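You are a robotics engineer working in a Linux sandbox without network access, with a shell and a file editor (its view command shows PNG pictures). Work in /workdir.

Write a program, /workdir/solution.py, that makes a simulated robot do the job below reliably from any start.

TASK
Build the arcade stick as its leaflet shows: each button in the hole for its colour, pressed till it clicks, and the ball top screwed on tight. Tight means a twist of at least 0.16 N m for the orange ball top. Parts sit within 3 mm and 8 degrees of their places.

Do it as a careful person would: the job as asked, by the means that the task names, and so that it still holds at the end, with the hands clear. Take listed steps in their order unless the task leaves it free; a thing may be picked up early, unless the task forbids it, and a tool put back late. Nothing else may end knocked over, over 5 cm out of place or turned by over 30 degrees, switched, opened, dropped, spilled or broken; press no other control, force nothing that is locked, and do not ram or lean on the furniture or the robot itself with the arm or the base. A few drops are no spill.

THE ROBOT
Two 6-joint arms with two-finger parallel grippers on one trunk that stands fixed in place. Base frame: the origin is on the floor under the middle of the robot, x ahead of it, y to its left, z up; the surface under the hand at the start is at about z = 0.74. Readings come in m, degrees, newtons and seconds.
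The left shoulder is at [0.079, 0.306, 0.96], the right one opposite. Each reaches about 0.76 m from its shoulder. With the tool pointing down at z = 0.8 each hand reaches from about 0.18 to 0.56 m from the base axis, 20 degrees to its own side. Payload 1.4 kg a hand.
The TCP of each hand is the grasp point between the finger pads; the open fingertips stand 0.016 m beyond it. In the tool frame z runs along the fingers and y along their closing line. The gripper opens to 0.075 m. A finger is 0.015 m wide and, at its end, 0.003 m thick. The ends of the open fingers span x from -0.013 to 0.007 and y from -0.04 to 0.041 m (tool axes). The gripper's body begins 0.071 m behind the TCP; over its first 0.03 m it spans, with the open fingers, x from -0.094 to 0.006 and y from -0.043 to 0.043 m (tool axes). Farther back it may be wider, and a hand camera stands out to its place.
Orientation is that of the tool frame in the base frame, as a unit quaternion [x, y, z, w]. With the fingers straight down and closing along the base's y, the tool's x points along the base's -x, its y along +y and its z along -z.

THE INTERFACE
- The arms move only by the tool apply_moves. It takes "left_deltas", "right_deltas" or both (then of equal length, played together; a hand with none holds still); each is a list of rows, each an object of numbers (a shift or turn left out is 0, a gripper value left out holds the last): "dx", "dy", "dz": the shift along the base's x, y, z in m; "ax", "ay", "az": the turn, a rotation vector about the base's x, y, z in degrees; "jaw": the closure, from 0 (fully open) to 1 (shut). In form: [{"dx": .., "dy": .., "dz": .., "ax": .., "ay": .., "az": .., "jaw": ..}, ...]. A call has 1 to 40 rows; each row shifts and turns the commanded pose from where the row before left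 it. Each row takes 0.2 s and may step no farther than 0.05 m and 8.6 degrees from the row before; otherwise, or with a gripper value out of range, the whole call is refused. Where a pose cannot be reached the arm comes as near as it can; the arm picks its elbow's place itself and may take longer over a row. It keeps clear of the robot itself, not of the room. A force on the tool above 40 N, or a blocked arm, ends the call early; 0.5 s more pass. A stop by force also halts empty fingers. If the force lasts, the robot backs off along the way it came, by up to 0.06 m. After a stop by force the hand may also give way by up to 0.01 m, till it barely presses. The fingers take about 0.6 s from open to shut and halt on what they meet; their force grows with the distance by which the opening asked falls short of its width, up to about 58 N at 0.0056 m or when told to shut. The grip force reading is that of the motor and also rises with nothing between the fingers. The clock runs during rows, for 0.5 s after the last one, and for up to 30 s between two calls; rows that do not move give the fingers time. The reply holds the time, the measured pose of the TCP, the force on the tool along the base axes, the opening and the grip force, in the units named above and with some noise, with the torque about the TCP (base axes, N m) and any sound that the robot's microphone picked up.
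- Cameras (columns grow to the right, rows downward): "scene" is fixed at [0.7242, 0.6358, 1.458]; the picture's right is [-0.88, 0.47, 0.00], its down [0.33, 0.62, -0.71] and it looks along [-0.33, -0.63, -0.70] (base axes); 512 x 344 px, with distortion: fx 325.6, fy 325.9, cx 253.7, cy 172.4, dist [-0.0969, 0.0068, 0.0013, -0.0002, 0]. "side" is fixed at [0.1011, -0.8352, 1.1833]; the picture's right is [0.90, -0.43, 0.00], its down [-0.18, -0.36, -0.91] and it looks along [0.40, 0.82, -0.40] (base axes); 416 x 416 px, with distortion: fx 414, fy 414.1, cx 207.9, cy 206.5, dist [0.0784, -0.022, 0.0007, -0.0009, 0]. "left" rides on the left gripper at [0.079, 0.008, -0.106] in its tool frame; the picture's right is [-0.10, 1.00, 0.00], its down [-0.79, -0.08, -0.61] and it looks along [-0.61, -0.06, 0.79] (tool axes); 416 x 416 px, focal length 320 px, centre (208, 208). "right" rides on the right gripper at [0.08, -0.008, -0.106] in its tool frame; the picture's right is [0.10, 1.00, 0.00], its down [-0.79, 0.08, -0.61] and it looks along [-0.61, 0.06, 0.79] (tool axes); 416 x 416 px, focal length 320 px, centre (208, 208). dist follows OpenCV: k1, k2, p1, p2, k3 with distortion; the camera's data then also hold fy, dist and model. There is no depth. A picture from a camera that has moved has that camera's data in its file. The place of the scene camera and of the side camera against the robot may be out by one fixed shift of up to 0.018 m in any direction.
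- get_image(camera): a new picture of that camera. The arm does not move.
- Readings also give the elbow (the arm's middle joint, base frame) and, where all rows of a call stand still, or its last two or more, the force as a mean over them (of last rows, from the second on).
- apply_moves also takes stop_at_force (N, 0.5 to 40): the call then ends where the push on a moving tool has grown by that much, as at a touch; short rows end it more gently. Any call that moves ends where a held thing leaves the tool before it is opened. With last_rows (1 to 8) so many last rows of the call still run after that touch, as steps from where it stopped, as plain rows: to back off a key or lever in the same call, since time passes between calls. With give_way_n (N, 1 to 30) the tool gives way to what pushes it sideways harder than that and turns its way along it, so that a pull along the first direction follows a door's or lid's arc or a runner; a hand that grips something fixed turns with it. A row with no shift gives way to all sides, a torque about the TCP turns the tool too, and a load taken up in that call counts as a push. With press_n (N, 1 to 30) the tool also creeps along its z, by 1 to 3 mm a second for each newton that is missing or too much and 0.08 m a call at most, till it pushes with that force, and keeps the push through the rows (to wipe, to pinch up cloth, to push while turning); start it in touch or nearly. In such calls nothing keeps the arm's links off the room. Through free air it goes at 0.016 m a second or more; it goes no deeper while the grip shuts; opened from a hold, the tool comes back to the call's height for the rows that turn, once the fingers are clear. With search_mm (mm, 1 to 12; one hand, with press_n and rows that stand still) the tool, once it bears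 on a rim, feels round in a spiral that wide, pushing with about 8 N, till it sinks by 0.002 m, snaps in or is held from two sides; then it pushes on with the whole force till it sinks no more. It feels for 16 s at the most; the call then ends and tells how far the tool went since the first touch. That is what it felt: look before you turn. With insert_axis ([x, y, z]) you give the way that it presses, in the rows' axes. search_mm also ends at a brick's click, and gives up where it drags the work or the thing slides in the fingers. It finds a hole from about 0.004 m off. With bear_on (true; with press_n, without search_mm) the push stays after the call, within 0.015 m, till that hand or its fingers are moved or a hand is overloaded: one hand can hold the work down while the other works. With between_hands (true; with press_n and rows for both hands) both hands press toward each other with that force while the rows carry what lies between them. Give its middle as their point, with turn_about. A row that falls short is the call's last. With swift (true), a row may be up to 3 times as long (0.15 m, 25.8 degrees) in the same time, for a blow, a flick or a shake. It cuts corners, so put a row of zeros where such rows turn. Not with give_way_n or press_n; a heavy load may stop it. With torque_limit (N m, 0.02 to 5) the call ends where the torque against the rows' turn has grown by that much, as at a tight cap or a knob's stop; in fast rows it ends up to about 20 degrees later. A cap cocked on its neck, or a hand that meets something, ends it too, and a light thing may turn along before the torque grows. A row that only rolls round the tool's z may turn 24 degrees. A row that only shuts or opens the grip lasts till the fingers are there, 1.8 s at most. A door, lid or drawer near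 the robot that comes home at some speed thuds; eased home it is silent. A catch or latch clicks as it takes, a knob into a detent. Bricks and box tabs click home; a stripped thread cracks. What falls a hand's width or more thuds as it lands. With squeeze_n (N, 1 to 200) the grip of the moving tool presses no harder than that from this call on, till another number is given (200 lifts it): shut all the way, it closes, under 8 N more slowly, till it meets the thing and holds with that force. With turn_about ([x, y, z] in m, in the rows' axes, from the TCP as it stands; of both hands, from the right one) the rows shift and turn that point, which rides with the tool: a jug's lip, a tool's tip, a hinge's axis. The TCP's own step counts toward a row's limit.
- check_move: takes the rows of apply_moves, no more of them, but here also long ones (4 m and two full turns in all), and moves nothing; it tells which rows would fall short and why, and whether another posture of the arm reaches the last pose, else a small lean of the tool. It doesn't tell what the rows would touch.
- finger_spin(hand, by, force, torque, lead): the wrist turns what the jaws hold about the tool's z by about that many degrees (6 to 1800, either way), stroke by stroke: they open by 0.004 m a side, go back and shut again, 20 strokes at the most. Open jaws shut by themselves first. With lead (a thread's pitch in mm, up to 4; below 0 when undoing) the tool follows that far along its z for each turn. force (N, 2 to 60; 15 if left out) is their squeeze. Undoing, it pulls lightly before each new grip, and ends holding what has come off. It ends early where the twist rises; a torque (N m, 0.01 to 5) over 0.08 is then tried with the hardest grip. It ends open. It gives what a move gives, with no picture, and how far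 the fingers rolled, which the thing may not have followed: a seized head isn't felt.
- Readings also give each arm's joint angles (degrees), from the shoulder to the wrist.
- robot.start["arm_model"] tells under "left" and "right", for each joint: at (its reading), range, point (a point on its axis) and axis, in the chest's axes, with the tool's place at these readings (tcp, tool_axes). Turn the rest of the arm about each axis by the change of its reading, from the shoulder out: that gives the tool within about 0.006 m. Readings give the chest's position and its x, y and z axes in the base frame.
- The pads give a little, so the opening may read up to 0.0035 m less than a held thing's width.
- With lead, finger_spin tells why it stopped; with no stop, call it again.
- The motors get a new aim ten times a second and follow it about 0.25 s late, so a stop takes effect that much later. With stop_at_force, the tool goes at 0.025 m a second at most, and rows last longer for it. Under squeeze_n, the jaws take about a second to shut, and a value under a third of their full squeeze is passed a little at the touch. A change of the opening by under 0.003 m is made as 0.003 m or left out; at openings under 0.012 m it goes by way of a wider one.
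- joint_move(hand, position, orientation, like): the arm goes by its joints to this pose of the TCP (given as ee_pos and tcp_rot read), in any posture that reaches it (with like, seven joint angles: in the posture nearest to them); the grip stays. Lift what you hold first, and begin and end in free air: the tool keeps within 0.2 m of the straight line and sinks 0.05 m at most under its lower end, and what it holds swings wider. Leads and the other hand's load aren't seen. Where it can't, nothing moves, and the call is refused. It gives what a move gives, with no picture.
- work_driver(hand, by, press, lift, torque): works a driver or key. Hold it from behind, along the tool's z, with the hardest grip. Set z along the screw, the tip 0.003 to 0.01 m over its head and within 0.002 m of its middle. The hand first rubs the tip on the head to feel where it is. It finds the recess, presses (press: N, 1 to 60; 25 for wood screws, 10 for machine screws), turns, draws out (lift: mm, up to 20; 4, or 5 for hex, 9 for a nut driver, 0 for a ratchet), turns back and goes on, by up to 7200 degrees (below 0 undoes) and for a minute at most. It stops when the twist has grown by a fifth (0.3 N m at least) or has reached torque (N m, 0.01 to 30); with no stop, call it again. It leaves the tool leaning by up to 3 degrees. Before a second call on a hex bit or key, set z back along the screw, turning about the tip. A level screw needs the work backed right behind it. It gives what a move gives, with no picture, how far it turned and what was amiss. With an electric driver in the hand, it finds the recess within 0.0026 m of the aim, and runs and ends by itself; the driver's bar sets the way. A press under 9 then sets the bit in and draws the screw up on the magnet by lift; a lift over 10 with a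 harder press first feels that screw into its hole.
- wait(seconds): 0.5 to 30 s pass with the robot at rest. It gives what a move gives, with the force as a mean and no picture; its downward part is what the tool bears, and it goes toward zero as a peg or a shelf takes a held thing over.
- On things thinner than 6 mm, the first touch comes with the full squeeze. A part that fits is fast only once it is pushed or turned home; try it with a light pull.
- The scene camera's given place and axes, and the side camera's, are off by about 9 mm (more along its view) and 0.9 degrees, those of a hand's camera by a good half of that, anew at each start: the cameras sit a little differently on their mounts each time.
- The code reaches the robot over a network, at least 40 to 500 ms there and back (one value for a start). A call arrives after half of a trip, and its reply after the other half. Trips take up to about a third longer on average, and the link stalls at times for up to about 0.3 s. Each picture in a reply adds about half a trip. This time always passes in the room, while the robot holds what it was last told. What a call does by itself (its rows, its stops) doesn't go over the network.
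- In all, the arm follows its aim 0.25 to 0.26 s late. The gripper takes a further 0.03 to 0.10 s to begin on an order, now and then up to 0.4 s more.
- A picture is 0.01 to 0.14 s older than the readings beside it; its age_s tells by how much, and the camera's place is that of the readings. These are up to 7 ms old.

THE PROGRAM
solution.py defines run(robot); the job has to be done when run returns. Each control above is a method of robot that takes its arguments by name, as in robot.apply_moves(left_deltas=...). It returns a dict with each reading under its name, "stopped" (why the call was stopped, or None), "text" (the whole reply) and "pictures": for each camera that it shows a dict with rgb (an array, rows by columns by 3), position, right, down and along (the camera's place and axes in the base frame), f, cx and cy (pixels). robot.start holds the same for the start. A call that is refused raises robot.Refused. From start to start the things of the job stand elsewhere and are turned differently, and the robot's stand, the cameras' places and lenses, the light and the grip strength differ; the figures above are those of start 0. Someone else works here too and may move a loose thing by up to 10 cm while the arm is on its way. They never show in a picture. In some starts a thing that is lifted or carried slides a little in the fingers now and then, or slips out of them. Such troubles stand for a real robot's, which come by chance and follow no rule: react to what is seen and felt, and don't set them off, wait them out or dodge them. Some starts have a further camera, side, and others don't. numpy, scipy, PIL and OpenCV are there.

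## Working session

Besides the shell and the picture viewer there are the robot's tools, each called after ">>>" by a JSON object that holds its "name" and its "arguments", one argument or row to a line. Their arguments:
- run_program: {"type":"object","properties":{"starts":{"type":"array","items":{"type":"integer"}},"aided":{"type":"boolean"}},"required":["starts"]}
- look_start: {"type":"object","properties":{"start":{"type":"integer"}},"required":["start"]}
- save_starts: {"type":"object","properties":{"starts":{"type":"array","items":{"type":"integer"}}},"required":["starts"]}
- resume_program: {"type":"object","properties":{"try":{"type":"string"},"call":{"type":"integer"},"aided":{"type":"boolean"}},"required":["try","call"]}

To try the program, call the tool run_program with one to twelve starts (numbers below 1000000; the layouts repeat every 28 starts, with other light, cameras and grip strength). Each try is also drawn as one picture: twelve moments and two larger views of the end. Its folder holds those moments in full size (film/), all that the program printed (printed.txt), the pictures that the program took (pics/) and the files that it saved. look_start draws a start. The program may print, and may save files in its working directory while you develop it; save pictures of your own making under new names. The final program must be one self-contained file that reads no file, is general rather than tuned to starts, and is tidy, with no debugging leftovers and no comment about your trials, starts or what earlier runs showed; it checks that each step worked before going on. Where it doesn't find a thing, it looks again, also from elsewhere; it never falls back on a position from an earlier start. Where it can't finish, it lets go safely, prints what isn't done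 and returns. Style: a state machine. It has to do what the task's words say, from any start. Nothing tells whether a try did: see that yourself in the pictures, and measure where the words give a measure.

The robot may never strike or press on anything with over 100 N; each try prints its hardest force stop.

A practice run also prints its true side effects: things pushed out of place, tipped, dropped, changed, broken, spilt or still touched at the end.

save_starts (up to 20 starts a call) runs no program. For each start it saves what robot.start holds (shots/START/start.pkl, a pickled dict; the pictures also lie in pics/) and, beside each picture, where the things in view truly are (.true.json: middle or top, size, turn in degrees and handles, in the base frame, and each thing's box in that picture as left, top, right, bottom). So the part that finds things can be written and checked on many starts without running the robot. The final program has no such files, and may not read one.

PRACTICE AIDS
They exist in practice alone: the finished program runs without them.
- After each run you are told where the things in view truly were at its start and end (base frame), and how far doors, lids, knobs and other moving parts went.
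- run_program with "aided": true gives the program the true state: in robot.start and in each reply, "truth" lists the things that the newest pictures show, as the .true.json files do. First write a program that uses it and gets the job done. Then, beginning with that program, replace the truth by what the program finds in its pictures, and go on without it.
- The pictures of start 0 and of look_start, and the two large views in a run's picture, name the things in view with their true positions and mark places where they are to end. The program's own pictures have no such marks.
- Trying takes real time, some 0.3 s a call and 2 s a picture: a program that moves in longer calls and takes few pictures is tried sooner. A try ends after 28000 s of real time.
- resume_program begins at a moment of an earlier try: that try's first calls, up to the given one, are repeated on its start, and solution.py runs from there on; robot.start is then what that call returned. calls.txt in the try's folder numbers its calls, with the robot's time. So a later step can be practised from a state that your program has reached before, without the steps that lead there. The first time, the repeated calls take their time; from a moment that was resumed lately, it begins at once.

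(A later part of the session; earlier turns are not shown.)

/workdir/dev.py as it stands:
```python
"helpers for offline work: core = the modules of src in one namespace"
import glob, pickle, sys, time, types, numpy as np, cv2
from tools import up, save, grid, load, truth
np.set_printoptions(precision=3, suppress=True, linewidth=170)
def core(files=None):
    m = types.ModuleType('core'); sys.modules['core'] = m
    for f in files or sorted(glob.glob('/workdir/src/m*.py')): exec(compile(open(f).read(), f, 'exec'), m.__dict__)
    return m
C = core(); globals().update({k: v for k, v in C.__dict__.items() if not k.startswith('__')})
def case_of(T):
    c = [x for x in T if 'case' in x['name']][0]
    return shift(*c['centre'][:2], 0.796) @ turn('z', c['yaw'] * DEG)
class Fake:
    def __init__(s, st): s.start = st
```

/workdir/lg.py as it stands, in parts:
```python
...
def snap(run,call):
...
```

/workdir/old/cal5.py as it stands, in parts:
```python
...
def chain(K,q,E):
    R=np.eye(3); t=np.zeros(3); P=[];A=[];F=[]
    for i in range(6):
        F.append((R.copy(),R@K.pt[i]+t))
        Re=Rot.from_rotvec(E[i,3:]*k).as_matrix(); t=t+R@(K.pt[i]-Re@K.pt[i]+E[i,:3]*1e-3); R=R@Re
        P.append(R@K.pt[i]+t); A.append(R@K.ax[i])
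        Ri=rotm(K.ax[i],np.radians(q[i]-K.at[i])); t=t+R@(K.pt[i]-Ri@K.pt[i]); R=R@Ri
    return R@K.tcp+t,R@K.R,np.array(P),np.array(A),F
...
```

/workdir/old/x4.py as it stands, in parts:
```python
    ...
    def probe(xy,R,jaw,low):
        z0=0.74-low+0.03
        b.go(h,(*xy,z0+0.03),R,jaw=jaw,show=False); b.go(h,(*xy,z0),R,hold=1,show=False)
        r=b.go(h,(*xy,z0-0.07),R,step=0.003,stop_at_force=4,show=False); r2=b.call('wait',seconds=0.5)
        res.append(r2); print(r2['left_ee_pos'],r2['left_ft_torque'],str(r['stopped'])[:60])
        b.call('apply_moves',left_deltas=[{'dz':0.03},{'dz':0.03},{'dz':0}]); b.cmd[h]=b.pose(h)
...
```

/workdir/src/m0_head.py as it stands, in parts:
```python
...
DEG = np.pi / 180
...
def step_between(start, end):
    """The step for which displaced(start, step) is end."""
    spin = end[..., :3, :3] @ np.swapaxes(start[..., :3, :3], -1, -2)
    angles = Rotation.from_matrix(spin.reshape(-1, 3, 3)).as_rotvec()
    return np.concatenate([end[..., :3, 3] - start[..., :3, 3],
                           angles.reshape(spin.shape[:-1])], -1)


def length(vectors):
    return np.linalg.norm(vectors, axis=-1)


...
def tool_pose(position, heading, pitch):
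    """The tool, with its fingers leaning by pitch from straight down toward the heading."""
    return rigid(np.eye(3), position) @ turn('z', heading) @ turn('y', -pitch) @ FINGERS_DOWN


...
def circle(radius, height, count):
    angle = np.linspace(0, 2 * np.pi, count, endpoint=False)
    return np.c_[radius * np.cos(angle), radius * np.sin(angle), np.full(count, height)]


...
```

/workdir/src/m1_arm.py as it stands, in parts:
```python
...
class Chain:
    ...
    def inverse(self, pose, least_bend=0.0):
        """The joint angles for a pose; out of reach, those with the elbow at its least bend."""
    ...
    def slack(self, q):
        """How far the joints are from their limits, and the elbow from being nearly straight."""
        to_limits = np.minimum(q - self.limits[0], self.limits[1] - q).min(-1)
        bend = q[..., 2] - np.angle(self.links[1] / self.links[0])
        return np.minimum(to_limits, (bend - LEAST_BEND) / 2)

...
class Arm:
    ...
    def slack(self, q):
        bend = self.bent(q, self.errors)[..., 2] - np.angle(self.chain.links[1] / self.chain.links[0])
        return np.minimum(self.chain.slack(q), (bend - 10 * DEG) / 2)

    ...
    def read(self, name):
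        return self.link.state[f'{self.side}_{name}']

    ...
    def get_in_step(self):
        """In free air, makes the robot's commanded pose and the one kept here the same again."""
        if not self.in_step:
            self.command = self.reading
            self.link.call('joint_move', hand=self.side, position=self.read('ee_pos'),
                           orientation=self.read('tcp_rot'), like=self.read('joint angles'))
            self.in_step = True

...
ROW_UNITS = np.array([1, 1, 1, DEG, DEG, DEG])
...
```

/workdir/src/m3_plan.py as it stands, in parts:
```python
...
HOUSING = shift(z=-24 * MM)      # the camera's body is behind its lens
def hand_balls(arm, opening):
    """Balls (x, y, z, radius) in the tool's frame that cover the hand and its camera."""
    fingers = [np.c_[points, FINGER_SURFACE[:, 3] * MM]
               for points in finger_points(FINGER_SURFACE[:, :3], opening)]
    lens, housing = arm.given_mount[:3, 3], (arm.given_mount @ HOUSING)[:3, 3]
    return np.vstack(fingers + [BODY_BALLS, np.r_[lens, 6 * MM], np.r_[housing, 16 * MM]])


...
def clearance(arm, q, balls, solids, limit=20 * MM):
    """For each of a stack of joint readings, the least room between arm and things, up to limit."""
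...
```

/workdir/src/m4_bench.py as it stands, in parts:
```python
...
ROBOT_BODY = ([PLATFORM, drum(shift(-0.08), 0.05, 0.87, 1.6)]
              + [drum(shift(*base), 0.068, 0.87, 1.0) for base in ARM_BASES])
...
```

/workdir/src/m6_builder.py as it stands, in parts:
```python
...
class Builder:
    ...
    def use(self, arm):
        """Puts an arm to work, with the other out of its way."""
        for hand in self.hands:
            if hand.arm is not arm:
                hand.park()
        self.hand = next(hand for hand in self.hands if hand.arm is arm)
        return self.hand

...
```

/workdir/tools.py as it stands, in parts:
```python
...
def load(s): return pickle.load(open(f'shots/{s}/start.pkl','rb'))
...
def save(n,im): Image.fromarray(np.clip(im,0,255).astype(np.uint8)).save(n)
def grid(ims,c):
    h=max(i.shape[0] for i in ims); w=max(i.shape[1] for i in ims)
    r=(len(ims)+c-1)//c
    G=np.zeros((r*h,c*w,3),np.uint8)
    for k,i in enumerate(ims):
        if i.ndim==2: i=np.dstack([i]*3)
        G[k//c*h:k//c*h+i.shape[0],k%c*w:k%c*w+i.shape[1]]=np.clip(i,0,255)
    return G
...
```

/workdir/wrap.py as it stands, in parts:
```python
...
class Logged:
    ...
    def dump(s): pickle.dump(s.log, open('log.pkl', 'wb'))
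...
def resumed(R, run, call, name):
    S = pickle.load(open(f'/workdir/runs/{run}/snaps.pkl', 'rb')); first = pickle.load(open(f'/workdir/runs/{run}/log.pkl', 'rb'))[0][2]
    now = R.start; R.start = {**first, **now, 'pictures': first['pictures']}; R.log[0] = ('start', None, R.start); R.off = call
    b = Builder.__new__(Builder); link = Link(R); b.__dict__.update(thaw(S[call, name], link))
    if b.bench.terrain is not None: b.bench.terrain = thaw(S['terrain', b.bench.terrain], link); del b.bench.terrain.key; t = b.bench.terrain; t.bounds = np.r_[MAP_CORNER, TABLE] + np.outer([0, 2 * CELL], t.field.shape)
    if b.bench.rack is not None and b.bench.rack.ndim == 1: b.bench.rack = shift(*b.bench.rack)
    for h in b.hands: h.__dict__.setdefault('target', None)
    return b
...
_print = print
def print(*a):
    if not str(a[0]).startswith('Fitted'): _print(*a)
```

```bash
cd /workdir && cat src/m5_hand.py; cat t74.py; cat gb.sh g2.py
```

```text
# ---------------------------------------------------------------------------------------------
# What a hand can do

class Setback(Exception):
    """Something did not go as planned."""


HARDEST = 200              # N; asks for the gripper's full force
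HELD_UP = 8                # N; an upward force that tells of something under the hand
STILL = np.zeros(6)
PROBE = 10 * MM            # how far a part is sent past a rim, to tell whether it follows
FEELING = 0.5              # N; the push with which a part feels its way in, for each mm of rubbing
TWIST = 0.8 * DEG          # of the palm rest as it feels for its pegs, for each mm of rubbing
FINGERTIP = 16 * MM        # beyond the TCP
BALL_OPENING = BALL.width + 20 * MM
BALL_TORQUE = 0.3          # N m; well above the 0.16 that make the ball tight
MOST_BALL_TURNS = 7
SHAFT_OPENING = 32 * MM
DRAG_GIVE = 7 * MM         # by which the hand falls behind its readings as it slides the case

# By how much a part may have slid and turned in the fingers, how many poses are tried for that,
# and the edge score that it takes to believe it.
SLIPS = (0, 0, 30, 0), (3 * MM, 2.5 * DEG, 45, 0.1), (3 * MM, 10 * DEG, 90, 0.22)


class Hand:
    """An arm at work on the bench. The part that it holds has its guess in the tool's frame."""

    def __init__(self, arm, bench):
        self.arm, self.bench = arm, bench
        self.part, self.parked, self.tours = None, False, 0
        self.target = None         # the tool's pose at the work that it last set out for

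    # -- getting about

    def look(self):
        reply = self.arm.link.call('get_image', camera=self.arm.side)
        return View(reply['pictures'][self.arm.side], self.arm)

    def balls(self, opening=None):
        balls = hand_balls(self.arm, max(self.arm.opening, opening or 0))
        if self.part:
            points = carry(self.part.guess.pose, self.part.shape.hull())
            balls = np.vstack([balls, np.c_[points, np.zeros(len(points))]])
        return balls

    def expect(self, stopped):
        if stopped:
            raise Setback(f'the {self.arm.side} arm {stopped}')

    def travel(self, pose, opening=None):
        arm, self.parked = self.arm, False
        arm.get_in_step()
        for margin in (18 * MM, 8 * MM):
            path = find_path(arm, arm.q, arm.joints_for(pose), self.balls(opening),
                             self.bench.solids(), margin)
            if path is not None:
                break
        else:
            raise Setback(f'the {arm.side} arm finds no free way')
        self.expect(arm.follow(path, opening=opening))
        if length(step_between(arm.command, arm.reading) / np.repeat([25 * MM, 6 * DEG], 3)) > 1:
            arm.in_step = False
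            raise Setback(f'the {arm.side} arm falls short')

    def come_above(self, tool, opening=None, height=HOVER):
        self.target = tool
        self.travel(shift(*way_up(tool) * height) @ tool, opening)

    def rise(self, height=HOVER):
        """Lifts the tool, as far as the arm reaches."""
        arm = self.arm
        q = arm.joints_for(rigid(np.eye(3), np.linspace(0, height, 6)[:, None] * way_up(arm.pose)) @ arm.pose)
        self.expect(arm.follow(q[:max(np.cumprod(arm.slack(q) > 0).sum(), 2)]))

    def station(self, heading, reach, height, pitch):
        """A pose of the tool round the arm's base; the heading counts toward the arm's own side."""
        heading *= np.sign(self.arm.chain.base[1]) * DEG
        place = self.arm.chain.base + [reach * np.cos(heading), reach * np.sin(heading), height]
        return tool_pose(place, heading, pitch * DEG)

    def park(self):
        if not self.parked:
            self.travel(self.station(60, 0.24, 1.0, 0))
            self.parked = True

    def views_from(self, poses):
        """Looks from those of the poses that the hand can get to."""
        for pose in poses:
            try:
                self.travel(pose, None if self.part else FULL_OPENING)
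            except Setback:
                continue
            yield self.look()

    def views_of(self, target, nearest, count):
        self.tours += 1
        return self.views_from(vantages(self.arm, self.balls(FULL_OPENING), self.bench.solids(),
                                        target, nearest, count, self.tours))

    def survey(self, swing):
        """Looks all round from high up; swing (degrees) turns the whole tour."""
        rounds = (0.25, 0.95, -17), (0.24, 1.03, 6), (0.41, 0.97, 12)
        return self.views_from(self.station(heading + swing, *pose)
                               for k, pose in enumerate(rounds)
                               for heading in range(100 - 12 * k, -55, -35)[::(-1) ** k])

    def get_clear(self):
        """Lifts the hand off what it may touch, with its part if it still holds that freely."""
        if self.part and (self.has_lost() or self.part.shape is BALL and self.is_caught()):
            self.part = None
        if not self.part:
            self.arm.grip(self.arm.opening + FINGER_ROOM * (self.arm.read('grip_force') > 2))
        self.rise(np.clip(TABLE + 0.16 - self.arm.pose[2, 3], 0, 0.08))

    # -- taking and leaving parts

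    def watch(self, part, drift):
        """Measures a loose part anew, after the camera may have drifted by these steps (columns)."""
        points = carry(part.guess.pose, part.shape.hull())
        view = unobstructed(self.look(), self.bench, points, part)
        drift = transfer(view.eye, part.guess.pose[:3, 3]) @ drift
        part.guess = part.guess.widened(drift * np.repeat([[1], [0]], 3, 0))
        if part.shape is not REST and view.shows(view.project(points), 2, BY_THING).mean() < 0.6:
            return
        fit = fit_part(view, part.shape, part.guess)
        coloured = has_colour(view, carry(fit.seen, part.shape.hull()), LOOKS[part.name][0], 'wood')
        if fit.merit < (0.38 if part.shape is REST else 0.15 if coloured else 0.27):
            self.bench.loose.remove(part)
            raise Setback(f'the {part.name} is not where it was seen')
        part.guess = fit

    def take(self, part, tool):
        arm, shape = self.arm, part.shape
        grasp, up = invert(part.guess.pose) @ tool, way_up(tool)
        self.come_above(tool, shape.width + FINGER_ROOM)
        self.watch(part, np.c_[arm.doubt(arm.q), columns(3 * MM, 3 * MM, 0, 0, 0, 0)])
        for height in (18 * MM, 0, 0, 0, 0):
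            target = shift(*up * height) @ part.guess.pose @ grasp
            if length(target[:3, 3] - arm.pose[:3, 3]) > 2 * MM:
                self.expect(arm.descend(target))
                self.watch(part, arm.play(arm.q))
            if arm.read('wrist_force')[2] > HELD_UP:
                break
        if length((part.guess.pose @ grasp - arm.pose)[:3, 3]) > 7 * MM:
            raise Setback(f'the hand does not get at the {part.name}')
        self.bench.loose.remove(part)
        self.expect(arm.grip(0, squeeze_n=HARDEST))
        if not shape.width / 2 < arm.opening < shape.width + 2 * MM:
            raise Setback(f'the fingers have missed the {part.name}')
        inside = squared(shape, part.guess.carried(invert(arm.pose)))
        self.part = Part(part.name, shape, loosened(shape, inside, 0.6 * MM, DEG))
        self.rise()

    def has_lost(self):
        return self.arm.opening < self.part.shape.width / 2

    def held_in(self, view, blind=False):
        """The held part as the view shows it; failing that and if blind, as it is thought to be."""
        part, shape = self.part, self.part.shape
        if self.has_lost():
            raise Setback(f'the {part.name} has slipped out')
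        fits = [fit_part(view, shape, loosened(shape, part.guess, slide, tilt).carried(view.tool), draws)
                for slide, tilt, draws, _ in SLIPS]
        best = np.argmax([fit.merit - slip[-1] for fit, slip in zip(fits, SLIPS)])
        if fits[best].score < 0.2:
            if blind:
                return part.guess.carried(view.tool)
            raise Setback(f'the {part.name} cannot be made out in the fingers')
        if best:
            part.guess = loosened(shape, fits[best].carried(invert(view.tool)), 0.6 * MM, DEG)
        return fits[best]

    def try_other_foot(self):
        """Takes another side of the held ball for the one with the hole, which may lie hidden."""
        guess = self.part.guess
        pitch = 45 * DEG * (tilt_of(guess.pose) > np.pi - 22 * DEG)
        guess.pose = shift(*self.part.place) @ invert(tool_pose(np.zeros(3), 0, pitch)) @ shift(*-BALL.middle)

    def let_go(self):
        part, self.part = self.part, None
        self.expect(self.arm.grip(part.shape.width + FINGER_ROOM))
        self.rise()

    def lay_down(self):
        """Lowers the part on to whatever is under it, and lets go."""
        self.arm.descend(shift(z=TABLE - self.arm.pose[2, 3]) @ self.arm.pose, stop_at_force=5)
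        self.let_go()

    def set_down(self, tool):
        """Sets the part on the table, where it would be with the tool at this pose."""
        arm, part = self.arm, self.part
        spot = tool @ part.guess.pose
        self.come_above(tool)
        view = self.look()
        inside = invert(view.tool) @ self.held_in(view, blind=True).pose
        self.expect(arm.descend(shift(z=-3 * MM) @ spot @ invert(inside)))
        left = displaced(spot, step_between(spot, arm.pose @ inside) * [1, 1, 0, 0, 0, 1])
        guess = Guess(left, columns(MM, MM, 0.5 * MM, 0, 0, 2 * DEG * (part.shape is REST)))
        steady = part.shape is REST or part.shape is not BALL and tilt_of(left) < DEG
        self.bench.loose.append(Part(part.name, part.shape, guess, studied=steady))
        self.let_go()

    # -- fitting parts

    def aim(self, step):
        """Looks at the held part and the case. Returns the tool's pose, as a function of the
        part's height, that has the part above its seat."""
        view = self.look()
        held = self.held_in(view)
        case = case_in(view.without([carry(held.seen, step.shape.hull())]), self.bench)
        if case is None or case.sought > 30 and case.share < 0.5:
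            raise Setback('the case is not where it was seen')
        likes = step.seat(case.pose, 0) @ step.shape.likes
        seat = likes[(likes[:, :3, :3] * held.pose[:3, :3]).sum((1, 2)).argmax()]
        if step.shape is not REST:
            seat = seat @ turn('z', bearing((invert(seat) @ held.pose)[:3, 0]))
        tool = seat @ invert(held.pose) @ view.tool
        q = self.arm.joints_for(shift(z=step.release) @ tool)[None]
        if self.arm.slack(q) < 0 or clearance(self.arm, q, hand_balls(self.arm, self.arm.opening),
                                              self.bench.solids()) < -3 * MM:
            raise Setback(f'the {step.name} has shifted too far in the fingers')
        return lambda height: shift(z=height) @ tool

    def feel_in(self, tool_at, rim, widths):
        """Lowers the part on to a rim and, if need be, rubs it about on it. True once it is past."""
        arm, rows, inside = self.arm, np.arange(1, 41), self.part.guess.pose
        for width in widths:
            if width:
                swell = width * np.sin(rows * np.pi / 40)
                spiral = swell * MM * np.exp(2j * np.pi * rows / 7 + 1j * width)
                twists = swell * TWIST * (self.part.shape is REST) * np.sin(2 * np.pi * rows / 11)
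                poses = tool_at(rim) @ inside @ turn('z', twists) @ invert(inside)
                self.expect(arm.bear(shift(spiral.real, spiral.imag) @ poses, -FEELING * width * UP))
            self.expect(arm.descend(tool_at(rim - PROBE)))
            if arm.pose[2, 3] < tool_at(rim - PROBE / 3)[2, 3]:
                return True
        return False

    def is_caught(self):
        """Whether the held part stays where it is under a light pull."""
        before = self.arm.pose
        self.expect(self.arm.go(shift(z=12 * MM) @ before, stride=3 * MM))
        return self.arm.pose[2, 3] - before[2, 3] < 4 * MM

    def insert(self, step, tool):
        """Puts the part into its seat, where it would be let go with the tool at this pose."""
        arm, top = self.arm, step.rims[0]
        above = shift(z=top - step.release) @ tool
        self.come_above(tool, height=top - step.release + 25 * MM)
        for widths in ((0, 3, 4.5), (0, 4, 6), (0, 5, 7)):
            self.expect(arm.descend(shift(z=12 * MM) @ above))
            tool_at = self.aim(step)
            if all(self.feel_in(tool_at, rim, widths[step.shape is REST:]) for rim in step.rims) or (
                    step.shape is BALL and self.is_caught()):
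                self.expect(arm.descend(tool_at(step.release)))
                return self.let_go()
            above = tool_at(top)
            self.expect(arm.go(shift(z=22 * MM) @ above, stride=5 * MM))
        raise Setback(f'the {step.name} does not go in')

    def press(self, tool):
        """Presses with the shut fingers, harder and harder. True once something has clicked."""
        arm = self.arm
        tool = tool @ shift(x=np.clip(35 * MM * tool[2, 0], -6 * MM, 6 * MM))      # to their lowest edge
        self.come_above(tool, 0, 20 * MM)
        self.expect(arm.descend(tool))
        arm.link.sounds.clear()
        for force in (15, 21, 28):
            ramp = force * np.r_[np.linspace(0, 1, 8), 1, 1, 0.6, 0.3, 0]
            self.expect(arm.bear(np.tile(tool, (len(ramp), 1, 1)), -ramp[:, None] * UP))
            if clicked := any('snap' in sound or 'click' in sound for sound in arm.link.sounds):
                break
        self.rise(35 * MM)
        return clicked

    def come_to(self, tool, opening):
        """Goes down to a pose that is meant against the case. Returns the correction that it needed."""
        self.come_above(tool, opening)
        case = case_in(self.look(), self.bench)
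        if case is None or case.sought > 30 and case.share < 0.5:
            raise Setback('the case is not where it was seen')
        correction = case.pose @ invert(self.bench.case)
        self.expect(self.arm.descend(correction @ tool))
        return correction

    def screw(self, stroke):
        """Turns the ball, stroke by stroke, till its twist has twice in a row stopped the hand at once."""
        arm, reached, turned, stops = self.arm, len(stroke) // 2, 0, 0
        stroke = arm.joints_for(self.come_to(stroke[reached], BALL_OPENING) @ stroke)
        while stops < 2:
            if turned > MOST_BALL_TURNS * 360 * DEG:
                raise Setback('the ball top does not get tight')
            arm.get_in_step()
            self.expect(arm.follow(stroke[:reached + 1:2][::-1], swing=8.3 * DEG))
            self.expect(arm.rows([STILL], opening=0, squeeze_n=HARDEST))
            if abs(arm.opening - BALL.width) > 6 * MM:
                raise Setback('the fingers have missed the ball top')
            stopped = arm.follow(stroke, torque_limit=BALL_TORQUE) or ''
            reached = length(stroke - arm.q).argmin()
            arm.grip(BALL_OPENING)
            if 'torque' not in stopped and 'left the tool' not in stopped:
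                self.expect(stopped)
            stops = stops + 1 if 'torque' in stopped and reached * HEADING_STEP < 40 * DEG else 0
            turned += max(reached * HEADING_STEP, 40 * DEG)
        self.rise()

    def drag(self, tool, way):
        """Slides the case over the table by its shaft, pulling harder till it has come along."""
        arm = self.arm
        self.come_to(tool, SHAFT_OPENING)
        self.expect(arm.grip(0, squeeze_n=HARDEST))
        if not 3 * MM < arm.opening < 17 * MM:
            raise Setback('the fingers have missed the shaft')
        start, way = arm.pose, way + DRAG_GIVE * unit(way)
        for force in np.arange(0, 20, 1.5):
            self.expect(arm.bear((shift(*way) @ start)[None], force * unit(way), stride=3 * MM))
            if (arm.pose - start)[:3, 3] @ unit(way) > length(way) - 2 * MM:
                break
        self.expect(arm.grip(SHAFT_OPENING))
        self.rise()


def squared(shape, inside):
    """The guess at a part in the tool's frame, once the pads have centred and squared it."""
    middle, rotation = carry(inside.pose, shape.middle[None])[0], inside.pose[:3, :3]
    across = rotation @ unit(rotation[1] * shape.faces)
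    swing = transfer(middle, inside.pose[:3, 3]) @ np.r_[0, -middle[1], 0, np.cross(across, [0, 1, 0])]
    return Guess(displaced(inside.pose, swing), inside.doubt * np.c_[[1, 0, 1, 1, 1, 1]])


def loosened(shape, inside, slide, tilt):
    """The guess at a held part, if it may have slid between the pads and turned about their line."""
    pivot = transfer(carry(inside.pose, shape.middle[None])[0], inside.pose[:3, 3])
    return inside.widened(columns(slide, min(slide, 0.3 * MM), slide, 0, 0, 0),
                          pivot @ columns(0, 0, 0, min(tilt, DEG / 2), tilt, min(tilt, DEG / 2)))
from lg import *
b=snap('038_start77',168); b.choose(); part=b.part; arm=b.hands[0].arm
print(part.place)
for pitch in (-30,-20,-10,0,10,20,30,40):
    out=[]
    for head in range(-90,91,15):
        t=tool_pose(part.place,head*DEG,pitch*DEG)@shift(z=-9*MM)
        out.append(posture_costs(arm,t[None],part.shape.width+FINGER_ROOM,b.bench.solids(part))[0])
    print(pitch,np.round(out,1))
b.plan(); t=b.transfer.take; print(bearing(-t[:3,0])/DEG, 180-tilt_of(t)/DEG, t[:3,2], arm.joints_for(t)/DEG)
cd /workdir; cat src/m*.py wrap.py $1 > solution.py && python3 -c "import solution"
def main(R):
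    b = Builder(R); b.run(); return b
```

```bash
cd /workdir && python3 t74.py; cat wrap.py; cat lg.py; cat e13.py; grep -n -i "body\|setback" runs/038_start77/trace.txt | head
```

```text
[0.179 0.309 0.762]
-30 [inf inf inf inf inf inf inf inf inf inf inf inf inf]
-20 [inf inf inf inf inf inf inf inf inf inf inf inf inf]
-10 [inf inf inf inf inf inf inf inf inf inf inf inf inf]
0 [inf inf inf inf inf inf inf inf inf inf inf inf inf]
10 [inf inf inf inf inf inf inf inf inf inf inf inf inf]
20 [inf inf inf inf inf inf inf inf inf inf inf inf inf]
30 [inf inf inf inf inf inf inf inf inf inf inf inf inf]
40 [inf inf inf inf inf inf inf inf inf inf inf inf inf]
-25.806055215046836 19.99999999999997 [-0.308  0.149 -0.94 ] [  8.733  22.916 141.437  37.413  94.513 -17.866]

import pickle, time, traceback, io, os
np.set_printoptions(precision=2, suppress=True, linewidth=170)
mm = lambda d: (np.array(d) * 1e3).round(1)
class Logged:
    def __init__(s, robot): s.r = robot; s.start = robot.start; s.Refused = robot.Refused; s.log = [('start', None, robot.start)]; s.off = 0
    def __getattr__(s, n):
        def f(**k):
            try: r = getattr(s.r, n)(**k)
            except s.Refused as e: s.log.append((n, k, {'text': 'REFUSED ' + str(e)})); raise
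            s.log.append((n, k, dict(r, pictures={c: {a: b for a, b in p.items() if a != 'rgb'} for c, p in r.get('pictures', {}).items()}))); return r
        return f
    def n(s): return len(s.log) - 1 + s.off
    def dump(s): pickle.dump(s.log, open('log.pkl', 'wb'))
def name_of(t):
    n = t['name']
    return n.replace('small ', '').replace('arcade ', '') if 'button' in n else next((k for k in ('shaft cover', 'dust washer', 'ball top', 'palm rest') if k in n), None)
SHARED = STEPS + [BIG_BUTTON, SMALL_BUTTON, COVER, WASHER, BALL, REST, BIG_BUTTON.head, SMALL_BUTTON.head, BOARD]
class Pk(pickle.Pickler):
    def persistent_id(s, o):
        if isinstance(o, Link): return 'link'
        if isinstance(o, type) and o.__module__ == Link.__module__: return o.__name__
        if isinstance(o, (Step, Shape)): return next(k for k, x in enumerate(SHARED) if x is o)
class Up(pickle.Unpickler):
    def persistent_load(s, k): return s.link if k == 'link' else globals()[k] if isinstance(k, str) else SHARED[k]
def freeze(o): f = io.BytesIO(); Pk(f).dump(o); return f.getvalue()
def thaw(b, link): u = Up(io.BytesIO(b)); u.link = link; return u.load()
FITS, TRACE, SNAPS = [], [], {}
def note(*a): TRACE.append('%d %s' % (ROBOT.n(), ' '.join(map(str, a))))
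_look = Hand.look
def look(s): v = _look(s); v.n = ROBOT.n(); return v
Hand.look = look
_fit_part = fit_part
def fit_part(view, shape, guess, draws=30, blur=np.zeros((6, 0))):
    f = _fit_part(view, shape, guess, draws, blur)
    if STATE not in ('take_stock',): FITS.append(dict(i=getattr(view, 'n', 0), side=view.arm.side, state=STATE, pose=view.pose, tool=view.tool, opening=view.opening, shape=next(k for k, x in enumerate(SHARED) if x is shape), guess=(guess.pose, guess.doubt), blur=blur, draws=draws, fit=f.pose, doubt=f.doubt, seen=f.seen, score=f.score, surprise=f.surprise))
    return f
STATE = ''
_has = has_colour
def has_colour(view, points, colour, bg):
    r = _has(view, points, colour, bg)
    inside = cv2.fillConvexPoly(0 * view.hidden, cv2.convexHull(np.int32(view.project(points))), 1); around = cv2.dilate(inside, np.ones((25, 25))) - inside
    inside, around = (view.rgb[mask > view.hidden] for mask in (inside, around))
    if len(inside) and len(around): logs = np.log(np.median(inside, 0) + 8); note('   colour', colour, r, (logs[::2] - logs[1]).round(2), '%.2f' % (logs.mean() - np.log(np.percentile(around, 30) + 8)))
    return r
_follow = Arm.follow
def follow(s, path, **k):
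    r = _follow(s, path, **k)
    if r and 'torque_limit' in k:
        T = ROBOT.get_image(camera='scene').get('truth') or []
        note('   stop', r[:60], [(t['yaw'], t['foot_top_z'][0]) for t in T if 'ball' in t['name'] or 'case' in t['name']]); YAWS.append([t['yaw'] for t in T if 'ball' in t['name']])
    return r
Arm.follow = follow; YAWS = []
def traced(name):
    f = getattr(Builder, name)
    def g(s):
        global STATE
        STATE = name; n0, t0, k0 = ROBOT.n(), time.time(), len(FITS)
        if name in ('choose', 'secure', 'recover', 'bring', 'plan') or name == 'take_stock':
            d = dict(s.__dict__, views=[]); tr = s.bench.terrain
            if tr is not None:
                if not hasattr(tr, 'key'): tr.key = len(SNAPS); SNAPS['terrain', tr.key] = freeze(tr)
                s.bench.terrain = tr.key
            SNAPS[n0, name] = freeze(d); s.bench.terrain = tr
        out = ''
        try: return f(s)
        except Exception as e: out = 'SETBACK ' + str(e)[:150]; raise
        finally:
            if name == 'plan' and s.transfer and not out: out = '%s cost %.1f lean %.0f %s' % (s.transfer.arm.side, s.transfer.cost, 180 - tilt_of(s.transfer.take) / DEG, 'direct' if s.transfer.spot is None else 'spot')
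            if name == 'choose' and s.bench.steps: out = '=== ' + s.step.name + ' ' + out
            if ROBOT.n() > n0 or out: TRACE.append('%d-%d %s %.0fs %s %s' % (n0, ROBOT.n(), name, time.time() - t0, ' '.join('%.2f/%.1f' % (x['score'], x['surprise']) for x in FITS[k0:][-6:]), out))
    setattr(Builder, name, g)
for n in 'look_around find_case calibrate take_stock choose study plan make_room pick hand_over put_aside bring inspect secure press screw tick_off recover reassess search finish'.split(): traced(n)
def verdict(b):
    T = b.link.call('get_image', camera='scene').get('truth')
    if not T: return 'no truth'
    if 'side' in ROBOT.start['pictures']: T = T + b.link.call('get_image', camera='side')['truth']
    c = next(t for t in T if 'case' in t['name']); case = shift(*c['centre'][:2], 0.796) @ turn('z', c['yaw'] * DEG); bad = []; worst = 0
    for st in STEPS:
        want = st.seat(case)[:3, 3] + st.shape.height / 2 * UP
        L = [(length(t['centre'] - want), t['tilt']) for t in T if name_of(t) == st.name]
        d, tilt = min(L, default=(9, 0))
        if d > 0.0032 or min(tilt, 180 - tilt) > 6: bad.append('%s %.0f/%d' % (st.name, d * 1e3, tilt))
        else: worst = max(worst, d)
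    return 'off: %s; worst of the rest %.1f' % (bad, worst * 1e3)
def run(robot):
    global ROBOT
    R = ROBOT = Logged(robot); t0 = time.time(); b = None
    try:
        b = main(R)
        print('calls', R.n(), 'clock %.0f' % b.link.state['clock'], 'real %.0f' % (time.time() - t0), 'setbacks', dict(b.setbacks), verdict(b), YAWS[-5:])
    finally:
        R.dump(); pickle.dump(FITS, open('fits.pkl', 'wb')); pickle.dump(SNAPS, open('snaps.pkl', 'wb')); open('trace.txt', 'w').write('\n'.join(TRACE) + '\n')
def resumed(R, run, call, name):
    S = pickle.load(open(f'/workdir/runs/{run}/snaps.pkl', 'rb')); first = pickle.load(open(f'/workdir/runs/{run}/log.pkl', 'rb'))[0][2]
    now = R.start; R.start = {**first, **now, 'pictures': first['pictures']}; R.log[0] = ('start', None, R.start); R.off = call
    b = Builder.__new__(Builder); link = Link(R); b.__dict__.update(thaw(S[call, name], link))
    if b.bench.terrain is not None: b.bench.terrain = thaw(S['terrain', b.bench.terrain], link); del b.bench.terrain.key; t = b.bench.terrain; t.bounds = np.r_[MAP_CORNER, TABLE] + np.outer([0, 2 * CELL], t.field.shape)
    if b.bench.rack is not None and b.bench.rack.ndim == 1: b.bench.rack = shift(*b.bench.rack)
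    for h in b.hands: h.__dict__.setdefault('target', None)
    return b
def go(b, state):
    first = b.look_around
    def once(): del b.look_around; return state
    b.look_around = once; b.run()
_print = print
def print(*a):
    if not str(a[0]).startswith('Fitted'): _print(*a)
from dev import *
import json
SHARED = STEPS + [BIG_BUTTON, SMALL_BUTTON, COVER, WASHER, BALL, REST, BIG_BUTTON.head, SMALL_BUTTON.head, BOARD]
def rdir(run):
    run=str(run); return sorted(glob.glob('/workdir/runs/%s*'%run if '_' not in run else '/workdir/runs/'+run))[0]
def log(run): return pickle.load(open(rdir(run)+'/log.pkl','rb'))
def extra(r): return [l.split('; the commanded')[0] for l in r['text'].split('\n') if not l.startswith(('clock','left_','right_','chest')) and 'joints allow' not in l]
import functools,os
@functools.cache
def picmap(run):
    F=sorted((f for f in glob.glob(rdir(run)+'/pics/*.png') if not os.path.basename(f).startswith('000')),key=lambda f:int(os.path.basename(f).split('_')[0]))
    N=[int(l.split()[0]) for l in open(rdir(run)+'/calls.txt') if 'get_image' in l]
    return dict(zip(N[::-1],F[::-1]))
def picture(run,i):
    f=picmap(run)[i]; return dict(json.load(open(f[:-3]+'json')),rgb=cv2.imread(f)[...,::-1].copy())
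def pics(run,idx,k=1,crop=None,cols=4,name='v/a.png',gamma=0.7):
    ims=[]
    for i in idx:
        im=picture(run,i)['rgb']
        if crop: im=im[crop[1]:crop[3],crop[0]:crop[2]]
        im=(255*(up(im,k)/255.).clip(0,1)**gamma).astype(np.uint8); cv2.putText(im,str(i),(4,16),0,0.6,(255,255,0),2); ims.append(im)
    save(name,grid(ims,cols))
class FakeArm:
    def __init__(s,m): s.m=m
    def mount(s): return s.m
def fits(run,a=0,b=10**6):
    F=[d for d in pickle.load(open(rdir(run)+'/fits.pkl','rb')) if a<=d['i']<=b]; P={}
    for d in F:
        P.setdefault(d['i'],None); P[d['i']]=P[d['i']] or picture(run,d['i'])
        v=View(P[d['i']]); v.pose=d['pose']; v.opening=d['opening']; v.arm=FakeArm(invert(d['tool'])@d['pose'])
        v.hide((carry(d['tool'],p) for p in hand_pieces(v.opening)),1); d['view']=v; d['shape']=SHARED[d['shape']]
    return F
def draw(v,shape,pose,size=300,txt='',half=None,dots=True):
    P=v.project(carry(pose,shape.hull())).clip(0,415); c=(P.min(0)+P.max(0))/2; half=half or max((P.max(0)-P.min(0)).max()*0.75,12); k=size/2/half
    M=np.array([[k,0,size/2-k*c[0]],[0,k,size/2-k*c[1]]]); im=cv2.warpAffine(v.rgb,M,(size,size),flags=cv2.INTER_CUBIC)
    im=(255*(im/max(np.percentile(im,98),1)).clip(0,1)**0.7).astype(np.uint8)
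    if dots:
      for u in seen_edges(v,shape,pose)[1]: cv2.circle(im,tuple(np.rint((M@np.r_[u,1])*8).astype(int)),8,(255,0,255),-1,shift=3)
    im=np.ascontiguousarray(im[::-1,::-1]); cv2.putText(im,txt,(3,14),0,0.45,(0,255,255),1); return im
def showfits(F,size=220,cols=7,name='v/a.png',**k):
    save(name,grid([draw(d['view'],d['shape'],d['seen'],size,'%d %s s%.2f u%.1f'%(d['i'],d['state'][:4],d['score'],d['surprise']),**k) for d in F],cols))
import io
class Up(pickle.Unpickler):
    def persistent_load(s,k): return s.link if k=='link' else getattr(C,k) if isinstance(k,str) else SHARED[k]
def thaw(b,link): u=Up(io.BytesIO(b)); u.link=link; return u.load()
def snap(run,call):
    "the builder at the last snapshot at or before the call"
    S=pickle.load(open(rdir(run)+'/snaps.pkl','rb')); L=log(run); link=Link(Fake(L[0][2]))
    key=[k for k in S if k[0]!='terrain' and k[0]<=call][-1]
    for x in L[1:key[0]+1]: link.state.update(x[2])
    b=Builder.__new__(Builder); b.__dict__.update(thaw(S[key],link))
    if b.bench.terrain is not None: b.bench.terrain=thaw(S['terrain',b.bench.terrain],link); t=b.bench.terrain; t.bounds=np.r_[MAP_CORNER,TABLE]+np.outer([0,2*CELL],t.field.shape)
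    if b.bench.rack is not None and b.bench.rack.ndim==1: b.bench.rack=shift(*b.bench.rack)
    b.L,b.run_name=L,run; return b
def view_at(b,i):
    side=b.L[i][1]['camera']
    for x in b.L[1:i]: b.link.state.update(x[2])
    v=View(picture(b.run_name,i),b.hands[SIDES.index(side)].arm); v.n=i; return v
if __name__=='__main__':
    cmd,run,a,b=sys.argv[1],sys.argv[2],int(sys.argv[3]),int(sys.argv[4])
    if cmd=='fits':
        F=fits(run,a,b); best={}
        for d in F:
            if d['i'] not in best or d['score']>best[d['i']]['score']: best[d['i']]=d
        showfits(F if len(F)<=14 else list(best.values())[:28])
    if cmd=='pics': pics(run,[i for i in range(a,b+1) if i in picmap(run)][:12])
    if cmd=='calls':
        L=log(run); off=int(sys.argv[5]) if len(sys.argv)>5 else 0
        for i in range(a,b+1):
            n,k,r=L[i-off]
            if n=='apply_moves':
                h='left' if 'left_deltas' in k else 'right'; rows=k[h+'_deltas']
                print(i,h[0],len(rows),'d',np.round([1e3*sum(x[c] for x in rows) for c in ('dx','dy','dz')],1),'jaw %.2f'%rows[0]['jaw'] if 'jaw' in rows[0] else '','p',np.round(np.array(r.get(h+'_ee_pos',0))*1e3,1),'F',r.get(h+'_wrist_force'),'Tz',r.get(h+'_ft_torque',[0]*3)[2],'w %.1f'%(1e3*r.get(h+'_gripper_width',0)),*extra(r))
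            else: print(i,n,*extra(r)[:1]*(n!='get_image'))
def main(R):
    b = resumed(R, '038_start78', 269, 'recover'); STEPS_LEFT = 5
    t = Builder.tick_off
    def tick(s):
        t(s); return s.choose if s.progress < STEPS_LEFT else None
    Builder.tick_off = tick
    go(b, b.recover); return b
39:168-171 pick 2s  SETBACK the left arm falls short
44:177-178 pick 1s  SETBACK the left arm falls short
```

```bash
cd /workdir && sed -n 36,56p runs/038_start77/trace.txt | grep -v colour; python3 lg.py calls 038_start77 168 196 | cut -c1-420
```

```text
164-168 press 2s  
168-168 choose 0s  === yellow button 
168-168 plan 1s  left cost 11.2 lean 20 direct
168-171 pick 2s  SETBACK the left arm falls short
171-174 recover 1s  
174-177 reassess 1s  
177-177 choose 0s  === yellow button 
177-177 plan 1s  left cost 17.2 lean 20 direct
177-178 pick 1s  SETBACK the left arm falls short
178-181 recover 1s  
181-184 reassess 1s  
184-184 choose 0s  === yellow button 
184-184 plan 1s  left cost 17.2 lean 20 direct
184-211 make_room 50s  
211-211 plan 1s  left cost 17.2 lean 20 direct
211-211 plan 1s  left cost 21.7 lean 25 direct
211-220 pick 10s 0.63/0.3 0.64/0.4 
220-230 bring 8s 0.77/1.3 
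168 l 6 d [-0.5 -0.3 34.2]  p [373.3 392.2 857.3] F [0.1, -0.6, 0.1] Tz 0.0 w 0.0
169 l 22 d [-184.3  -88.   -33.5] jaw 0.39 p [189.8 304.4 826.7] F [1.0, 0.3, -0.9] Tz -0.03 w 45.7
170 get_image
171 l 13 d [ -4.9   2.6 -31.9]  p [186.4 305.4 822.5] F [0.0, -0.2, -0.4] Tz 0.04 w 45.7 left hand out of reach, approached as far as the arm can: row 3 (row 3: the arm would meet the robot's body; short by 0.003 m and 0.0 degrees)
172 l 1 d [0. 0. 0.]  p [186.4 305.4 822.5] F [0.9, 0.8, 1.7] Tz 0.01 w 45.7
173 l 1 d [0. 0. 0.] jaw 0.39 p [186.4 305.5 822.5] F [-0.4, -0.2, -0.5] Tz 0.06 w 45.7
174 l 6 d [ 0.6  0.2 80.2]  p [186.5 305.8 901.1] F [0.5, 0.7, -0.8] Tz 0.01 w 45.7
175 joint_move
176 l 10 d [131.8  51.   48.3] jaw 0.00 p [316.8 355.9 948.1] F [-0.9, -1.1, -0.7] Tz 0.01 w 74.9
177 get_image
178 l 14 d [-128.1  -52.2 -123. ] jaw 0.39 p [193.5 304.7 828.8] F [0.0, 0.3, 0.1] Tz 0.02 w 45.7 left hand out of reach, approached as far as the arm can: row 14 (row 14: the arm would meet the robot's body; short by 0.003 m and 1.0 degrees)
179 l 1 d [0. 0. 0.]  p [193.5 304.7 828.8] F [-0.5, 0.1, 0.5] Tz 0.03 w 45.7
180 l 1 d [0. 0. 0.] jaw 0.39 p [193.5 304.7 828.8] F [-0.8, -0.2, 0.5] Tz -0.03 w 45.7
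181 l 6 d [ 0.6  0.1 74.7]  p [192.1 304.9 901.4] F [0.5, 0.1, -0.2] Tz 0.0 w 45.7
182 joint_move
183 l 10 d [122.5  56.3  50.1] jaw 0.00 p [313.4 360.6 950. ] F [-0.7, -0.9, -0.1] Tz 0.03 w 74.9
184 get_image
185 l 10 d [-11.2  83.6 -74.3] jaw 0.57 p [302.8 443.4 878.1] F [-0.6, 0.5, -0.2] Tz -0.01 w 32.2
186 get_image
187 l 21 d [  0.4   2.4 -51.6]  p [304.1 447.6 827. ] F [-0.2, -0.2, 0.5] Tz 0.0 w 32.2
188 l 1 d [0.3 0.4 1.4]  p [303.7 447.7 827.5] F [1.5, 0.5, -0.4] Tz 0.0 w 32.2
189 l 1 d [0. 0. 0.] jaw 1.00 p [304.7 446.6 827.2] F [0.7, -1.1, 0.0] Tz 0.04 w 8.6
190 l 9 d [25.4 -0.9  0.2]  p [306.9 445.3 827.4] F [-7.1, 1.5, -0.1] Tz 0.11 w 8.6
191 l 4 d [10.2  2.3  0.3]  p [307.4 445.3 827.4] F [-8.1, 0.7, -1.4] Tz 0.19 w 8.5
192 l 4 d [10.3  2.1  0.7]  p [307.9 445.8 827.3] F [-6.0, 2.4, 0.1] Tz 0.07 w 8.5
193 l 4 d [10.3  2.2  1.1]  p [308.2 445.9 827.2] F [-7.3, 4.2, 0.8] Tz 0.09 w 8.6
194 l 4 d [10.3  2.1  1.6]  p [308.9 445.7 827.4] F [-9.1, 4.5, 0.9] Tz 0.1 w 8.6
195 l 4 d [10.3  2.   1.9]  p [310.4 446.8 827.3] F [-10.7, 3.7, 0.6] Tz 0.13 w 8.6
196 l 4 d [10.3  2.   2.4]  p [312.7 447.5 827.2] F [-11.9, 3.8, 0.0] Tz -0.03 w 8.5
```

```bash
cd /workdir && cat > e14.py <<'EOF'
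def main(R):
    b = resumed(R, '038_start77', 177, 'choose')
    arm = b.hands[0].arm; arm.in_step = False; arm.get_in_step()
    rng = np.random.default_rng(1); out = []
    while len(out) < 700:
        head = rng.uniform(-70, 70) * DEG; r = rng.uniform(0.10, 0.19); z = rng.uniform(0.76, 0.92)
        p = arm.chain.base + [r * np.cos(head), r * np.sin(head), z]
        t = tool_pose(p, head + rng.uniform(-60, 60) * DEG, rng.uniform(-35, 10) * DEG)
        q = arm.chain.inverse(t)
        if arm.chain.slack(q) < DEG: continue
        room = clearance(arm, q[None], hand_balls(arm, 0.045), ROBOT_BODY, 0.05)[0]
        if not -0.02 < room < 0.035: continue
        step = step_between(arm.command, t) / ROW_UNITS
        try: rep = R.r.check_move(left_deltas=[dict(zip(('dx', 'dy', 'dz', 'ax', 'ay', 'az'), step.round(4).tolist()))])
        except R.Refused as e: rep = {'text': 'REFUSED ' + str(e)}
        out.append((t, q, room, rep['text']))
    pickle.dump(out, open('probe.pkl', 'wb'))
    for o in out[:6]: _print(round(o[2], 3), o[3][:300])
    return b
EOF
sh gb.sh e14.py
```

```text
(no output)
```

>>> {"name": "resume_program", "arguments": {
  "try": "038_start77",
  "call": 177,
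  "aided": true
}}

```text
start 77: the program ran to its end; ended at 472 s after 703 calls; force stops 0; side effects: none; picture: runs/042_start77/film.png
truly, at the start (base frame, m): grey arcade stick case middle [0.365, 0.374, 0.789], turned -41.0 degrees; black shaft cover middle [0.314, 0.648, 0.755], turned -115.0 degrees; white dust washer middle [0.213, 0.618, 0.755], turned -21.0 degrees; wooden palm rest middle [0.168, 0.795, 0.748], turned 38.0 degrees; red arcade button middle [0.535, 0.258, 0.756], turned -37.0 degrees; yellow arcade button middle [0.158, 0.465, 0.756], turned -17.0 degrees; green arcade button middle [0.234, 0.234, 0.756], turned -64.0 degrees; blue arcade button middle [0.432, 0.117, 0.756], turned -94.0 degrees; green arcade button middle [-0.02, 0.569, 0.756], turned -46.0 degrees; blue arcade button middle [0.479, 0.474, 0.756], turned -63.0 degrees; red arcade button middle [0.599, 0.296, 0.756], turned -5.0 degrees; yellow arcade button middle [0.181, 0.309, 0.756], turned 46.0 degrees; small white arcade button middle [0.519, 0.077, 0.756], turned -131.0 degrees; small purple arcade button middle [0.419, 0.56, 0.756], turned 179.0 degrees; orange ball top middle [0.292, 0.552, 0.757], turned 124.0 degrees; lever parts board middle [0.203, 0.592, 0.747], turned -21.0 degrees
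truly, at the end (base frame, m): grey arcade stick case middle [0.365, 0.374, 0.789], turned -41.0 degrees; black shaft cover middle [0.314, 0.648, 0.755], turned -115.0 degrees; white dust washer middle [0.213, 0.618, 0.755], turned -21.0 degrees; wooden palm rest middle [0.168, 0.795, 0.748], turned 38.0 degrees; red arcade button middle [0.375, 0.394, 0.791], turned -75.0 degrees; yellow arcade button middle [0.158, 0.465, 0.756], turned -17.0 degrees; green arcade button middle [0.234, 0.234, 0.756], turned -64.0 degrees; blue arcade button middle [0.432, 0.117, 0.756], turned -94.0 degrees; green arcade button middle [-0.02, 0.569, 0.756], turned -46.0 degrees; blue arcade button middle [0.479, 0.474, 0.756], turned -63.0 degrees; red arcade button middle [0.599, 0.296, 0.756], turned -5.0 degrees; yellow arcade button middle [0.181, 0.309, 0.756], turned 46.0 degrees; small white arcade button middle [0.321, 0.514, 0.791], turned -168.0 degrees; small purple arcade button middle [0.37, 0.471, 0.791], turned 175.0 degrees; orange ball top middle [0.292, 0.552, 0.757], turned 124.0 degrees; lever parts board middle [0.203, 0.592, 0.747], turned -21.0 degrees
0.022 every row is in reach
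-0.019 left hand would fall short: row 1 (row 1: the arm would meet the robot's body; short by 0.034 m and 11.0 degrees; no clear posture reaches the last pose from here)
-0.008 every row is in reach
0.018 every row is in reach
0.015 every row is in reach
0.009 every row is in reach
calls 178 clock 393 real 49 setbacks {3: 1} off: ['yellow button 245/0', 'green button 243/0', 'blue button 162/0', 'green button 175/0', 'blue button 163/0', 'red button 88/0', 'yellow button 266/0', 'shaft cover 208/0', 'dust washer 197/0', 'ball top 137/115', 'palm rest 503/0']; worst of the rest 0.8 []
```

```bash
cd /workdir && cat > t75.py <<'EOF'
from lg import *
O=pickle.load(open('runs/042_start77/probe.pkl','rb'))
b=snap('038_start77',177); arm=b.hands[0].arm
T=np.array([o[0] for o in O]); Q=np.array([o[1] for o in O]); room=np.array([o[2] for o in O]); bad=np.array(['short' in o[3] for o in O])
print(bad.mean(), Counter(o[3].split('(')[-1][:50] for o in O if 'short' in o[3]).most_common(5))
for lo in np.arange(-0.02,0.035,0.005):
    m=(room>=lo)&(room<lo+0.005); print('%.0f'%(lo*1e3), m.sum(), bad[m].sum())
lens=(T@arm.given_mount)[:,:3,3]; hous=(T@arm.given_mount@HOUSING)[:,:3,3]
import matplotlib; matplotlib.use('Agg'); import matplotlib.pyplot as plt
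f,ax=plt.subplots(1,2,figsize=(12,6))
for a,P in zip(ax,(lens,hous)):
    r=length((P-arm.chain.base)[:,:2]); a.scatter(r*1e3,P[:,2]*1e3,c=np.where(bad,'r','g'),s=10); a.grid()
plt.savefig('v/a.png',dpi=70)
EOF
python3 t75.py
```

```text
0.31285714285714283 [("row 1: the arm would meet the robot's body; short ", 219)]
-20 77 61
-15 74 56
-10 73 40
-5 72 27
0 88 19
5 80 13
10 76 2
15 62 1
20 38 0
25 31 0
30 29 0
35 0 0Traceback (most recent call last):
  File "/workdir/t75.py", line 9, in <module>
    import matplotlib; matplotlib.use('Agg'); import matplotlib.pyplot as plt
    ^^^^^^^^^^^^^^^^^
ModuleNotFoundError: No module named 'matplotlib'
```

```bash
cd /workdir && python3 - <<'EOF'
s=open('t75.py').read().split('import matplotlib')[0]
s+='''
ims=[]
for P in (lens,hous):
    im=np.full((560,560,3),255,np.uint8); r=length((P-arm.chain.base)[:,:2])
    for k in range(0,201,20): cv2.line(im,(int(k*2.8),0),(int(k*2.8),560),(220,220,220)); cv2.putText(im,str(k),(int(k*2.8),555),0,0.4,(0,0,0)); cv2.line(im,(0,560-int(k*2.8)),(560,560-int(k*2.8)),(220,220,220)); cv2.putText(im,str(860+k),(0,560-int(k*2.8)),0,0.4,(0,0,0))
    for a,z,c in zip(r,P[:,2],bad): cv2.circle(im,(int(a*2800),560-int((z-0.86)*2800)),3,(255,0,0) if c else (0,160,0),-1)
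    ims.append(im)
save('v/a.png',np.hstack(ims))
'''
open('t75.py','w').write(s)
EOF
python3 t75.py >/dev/null
```

```text
(no output)
```

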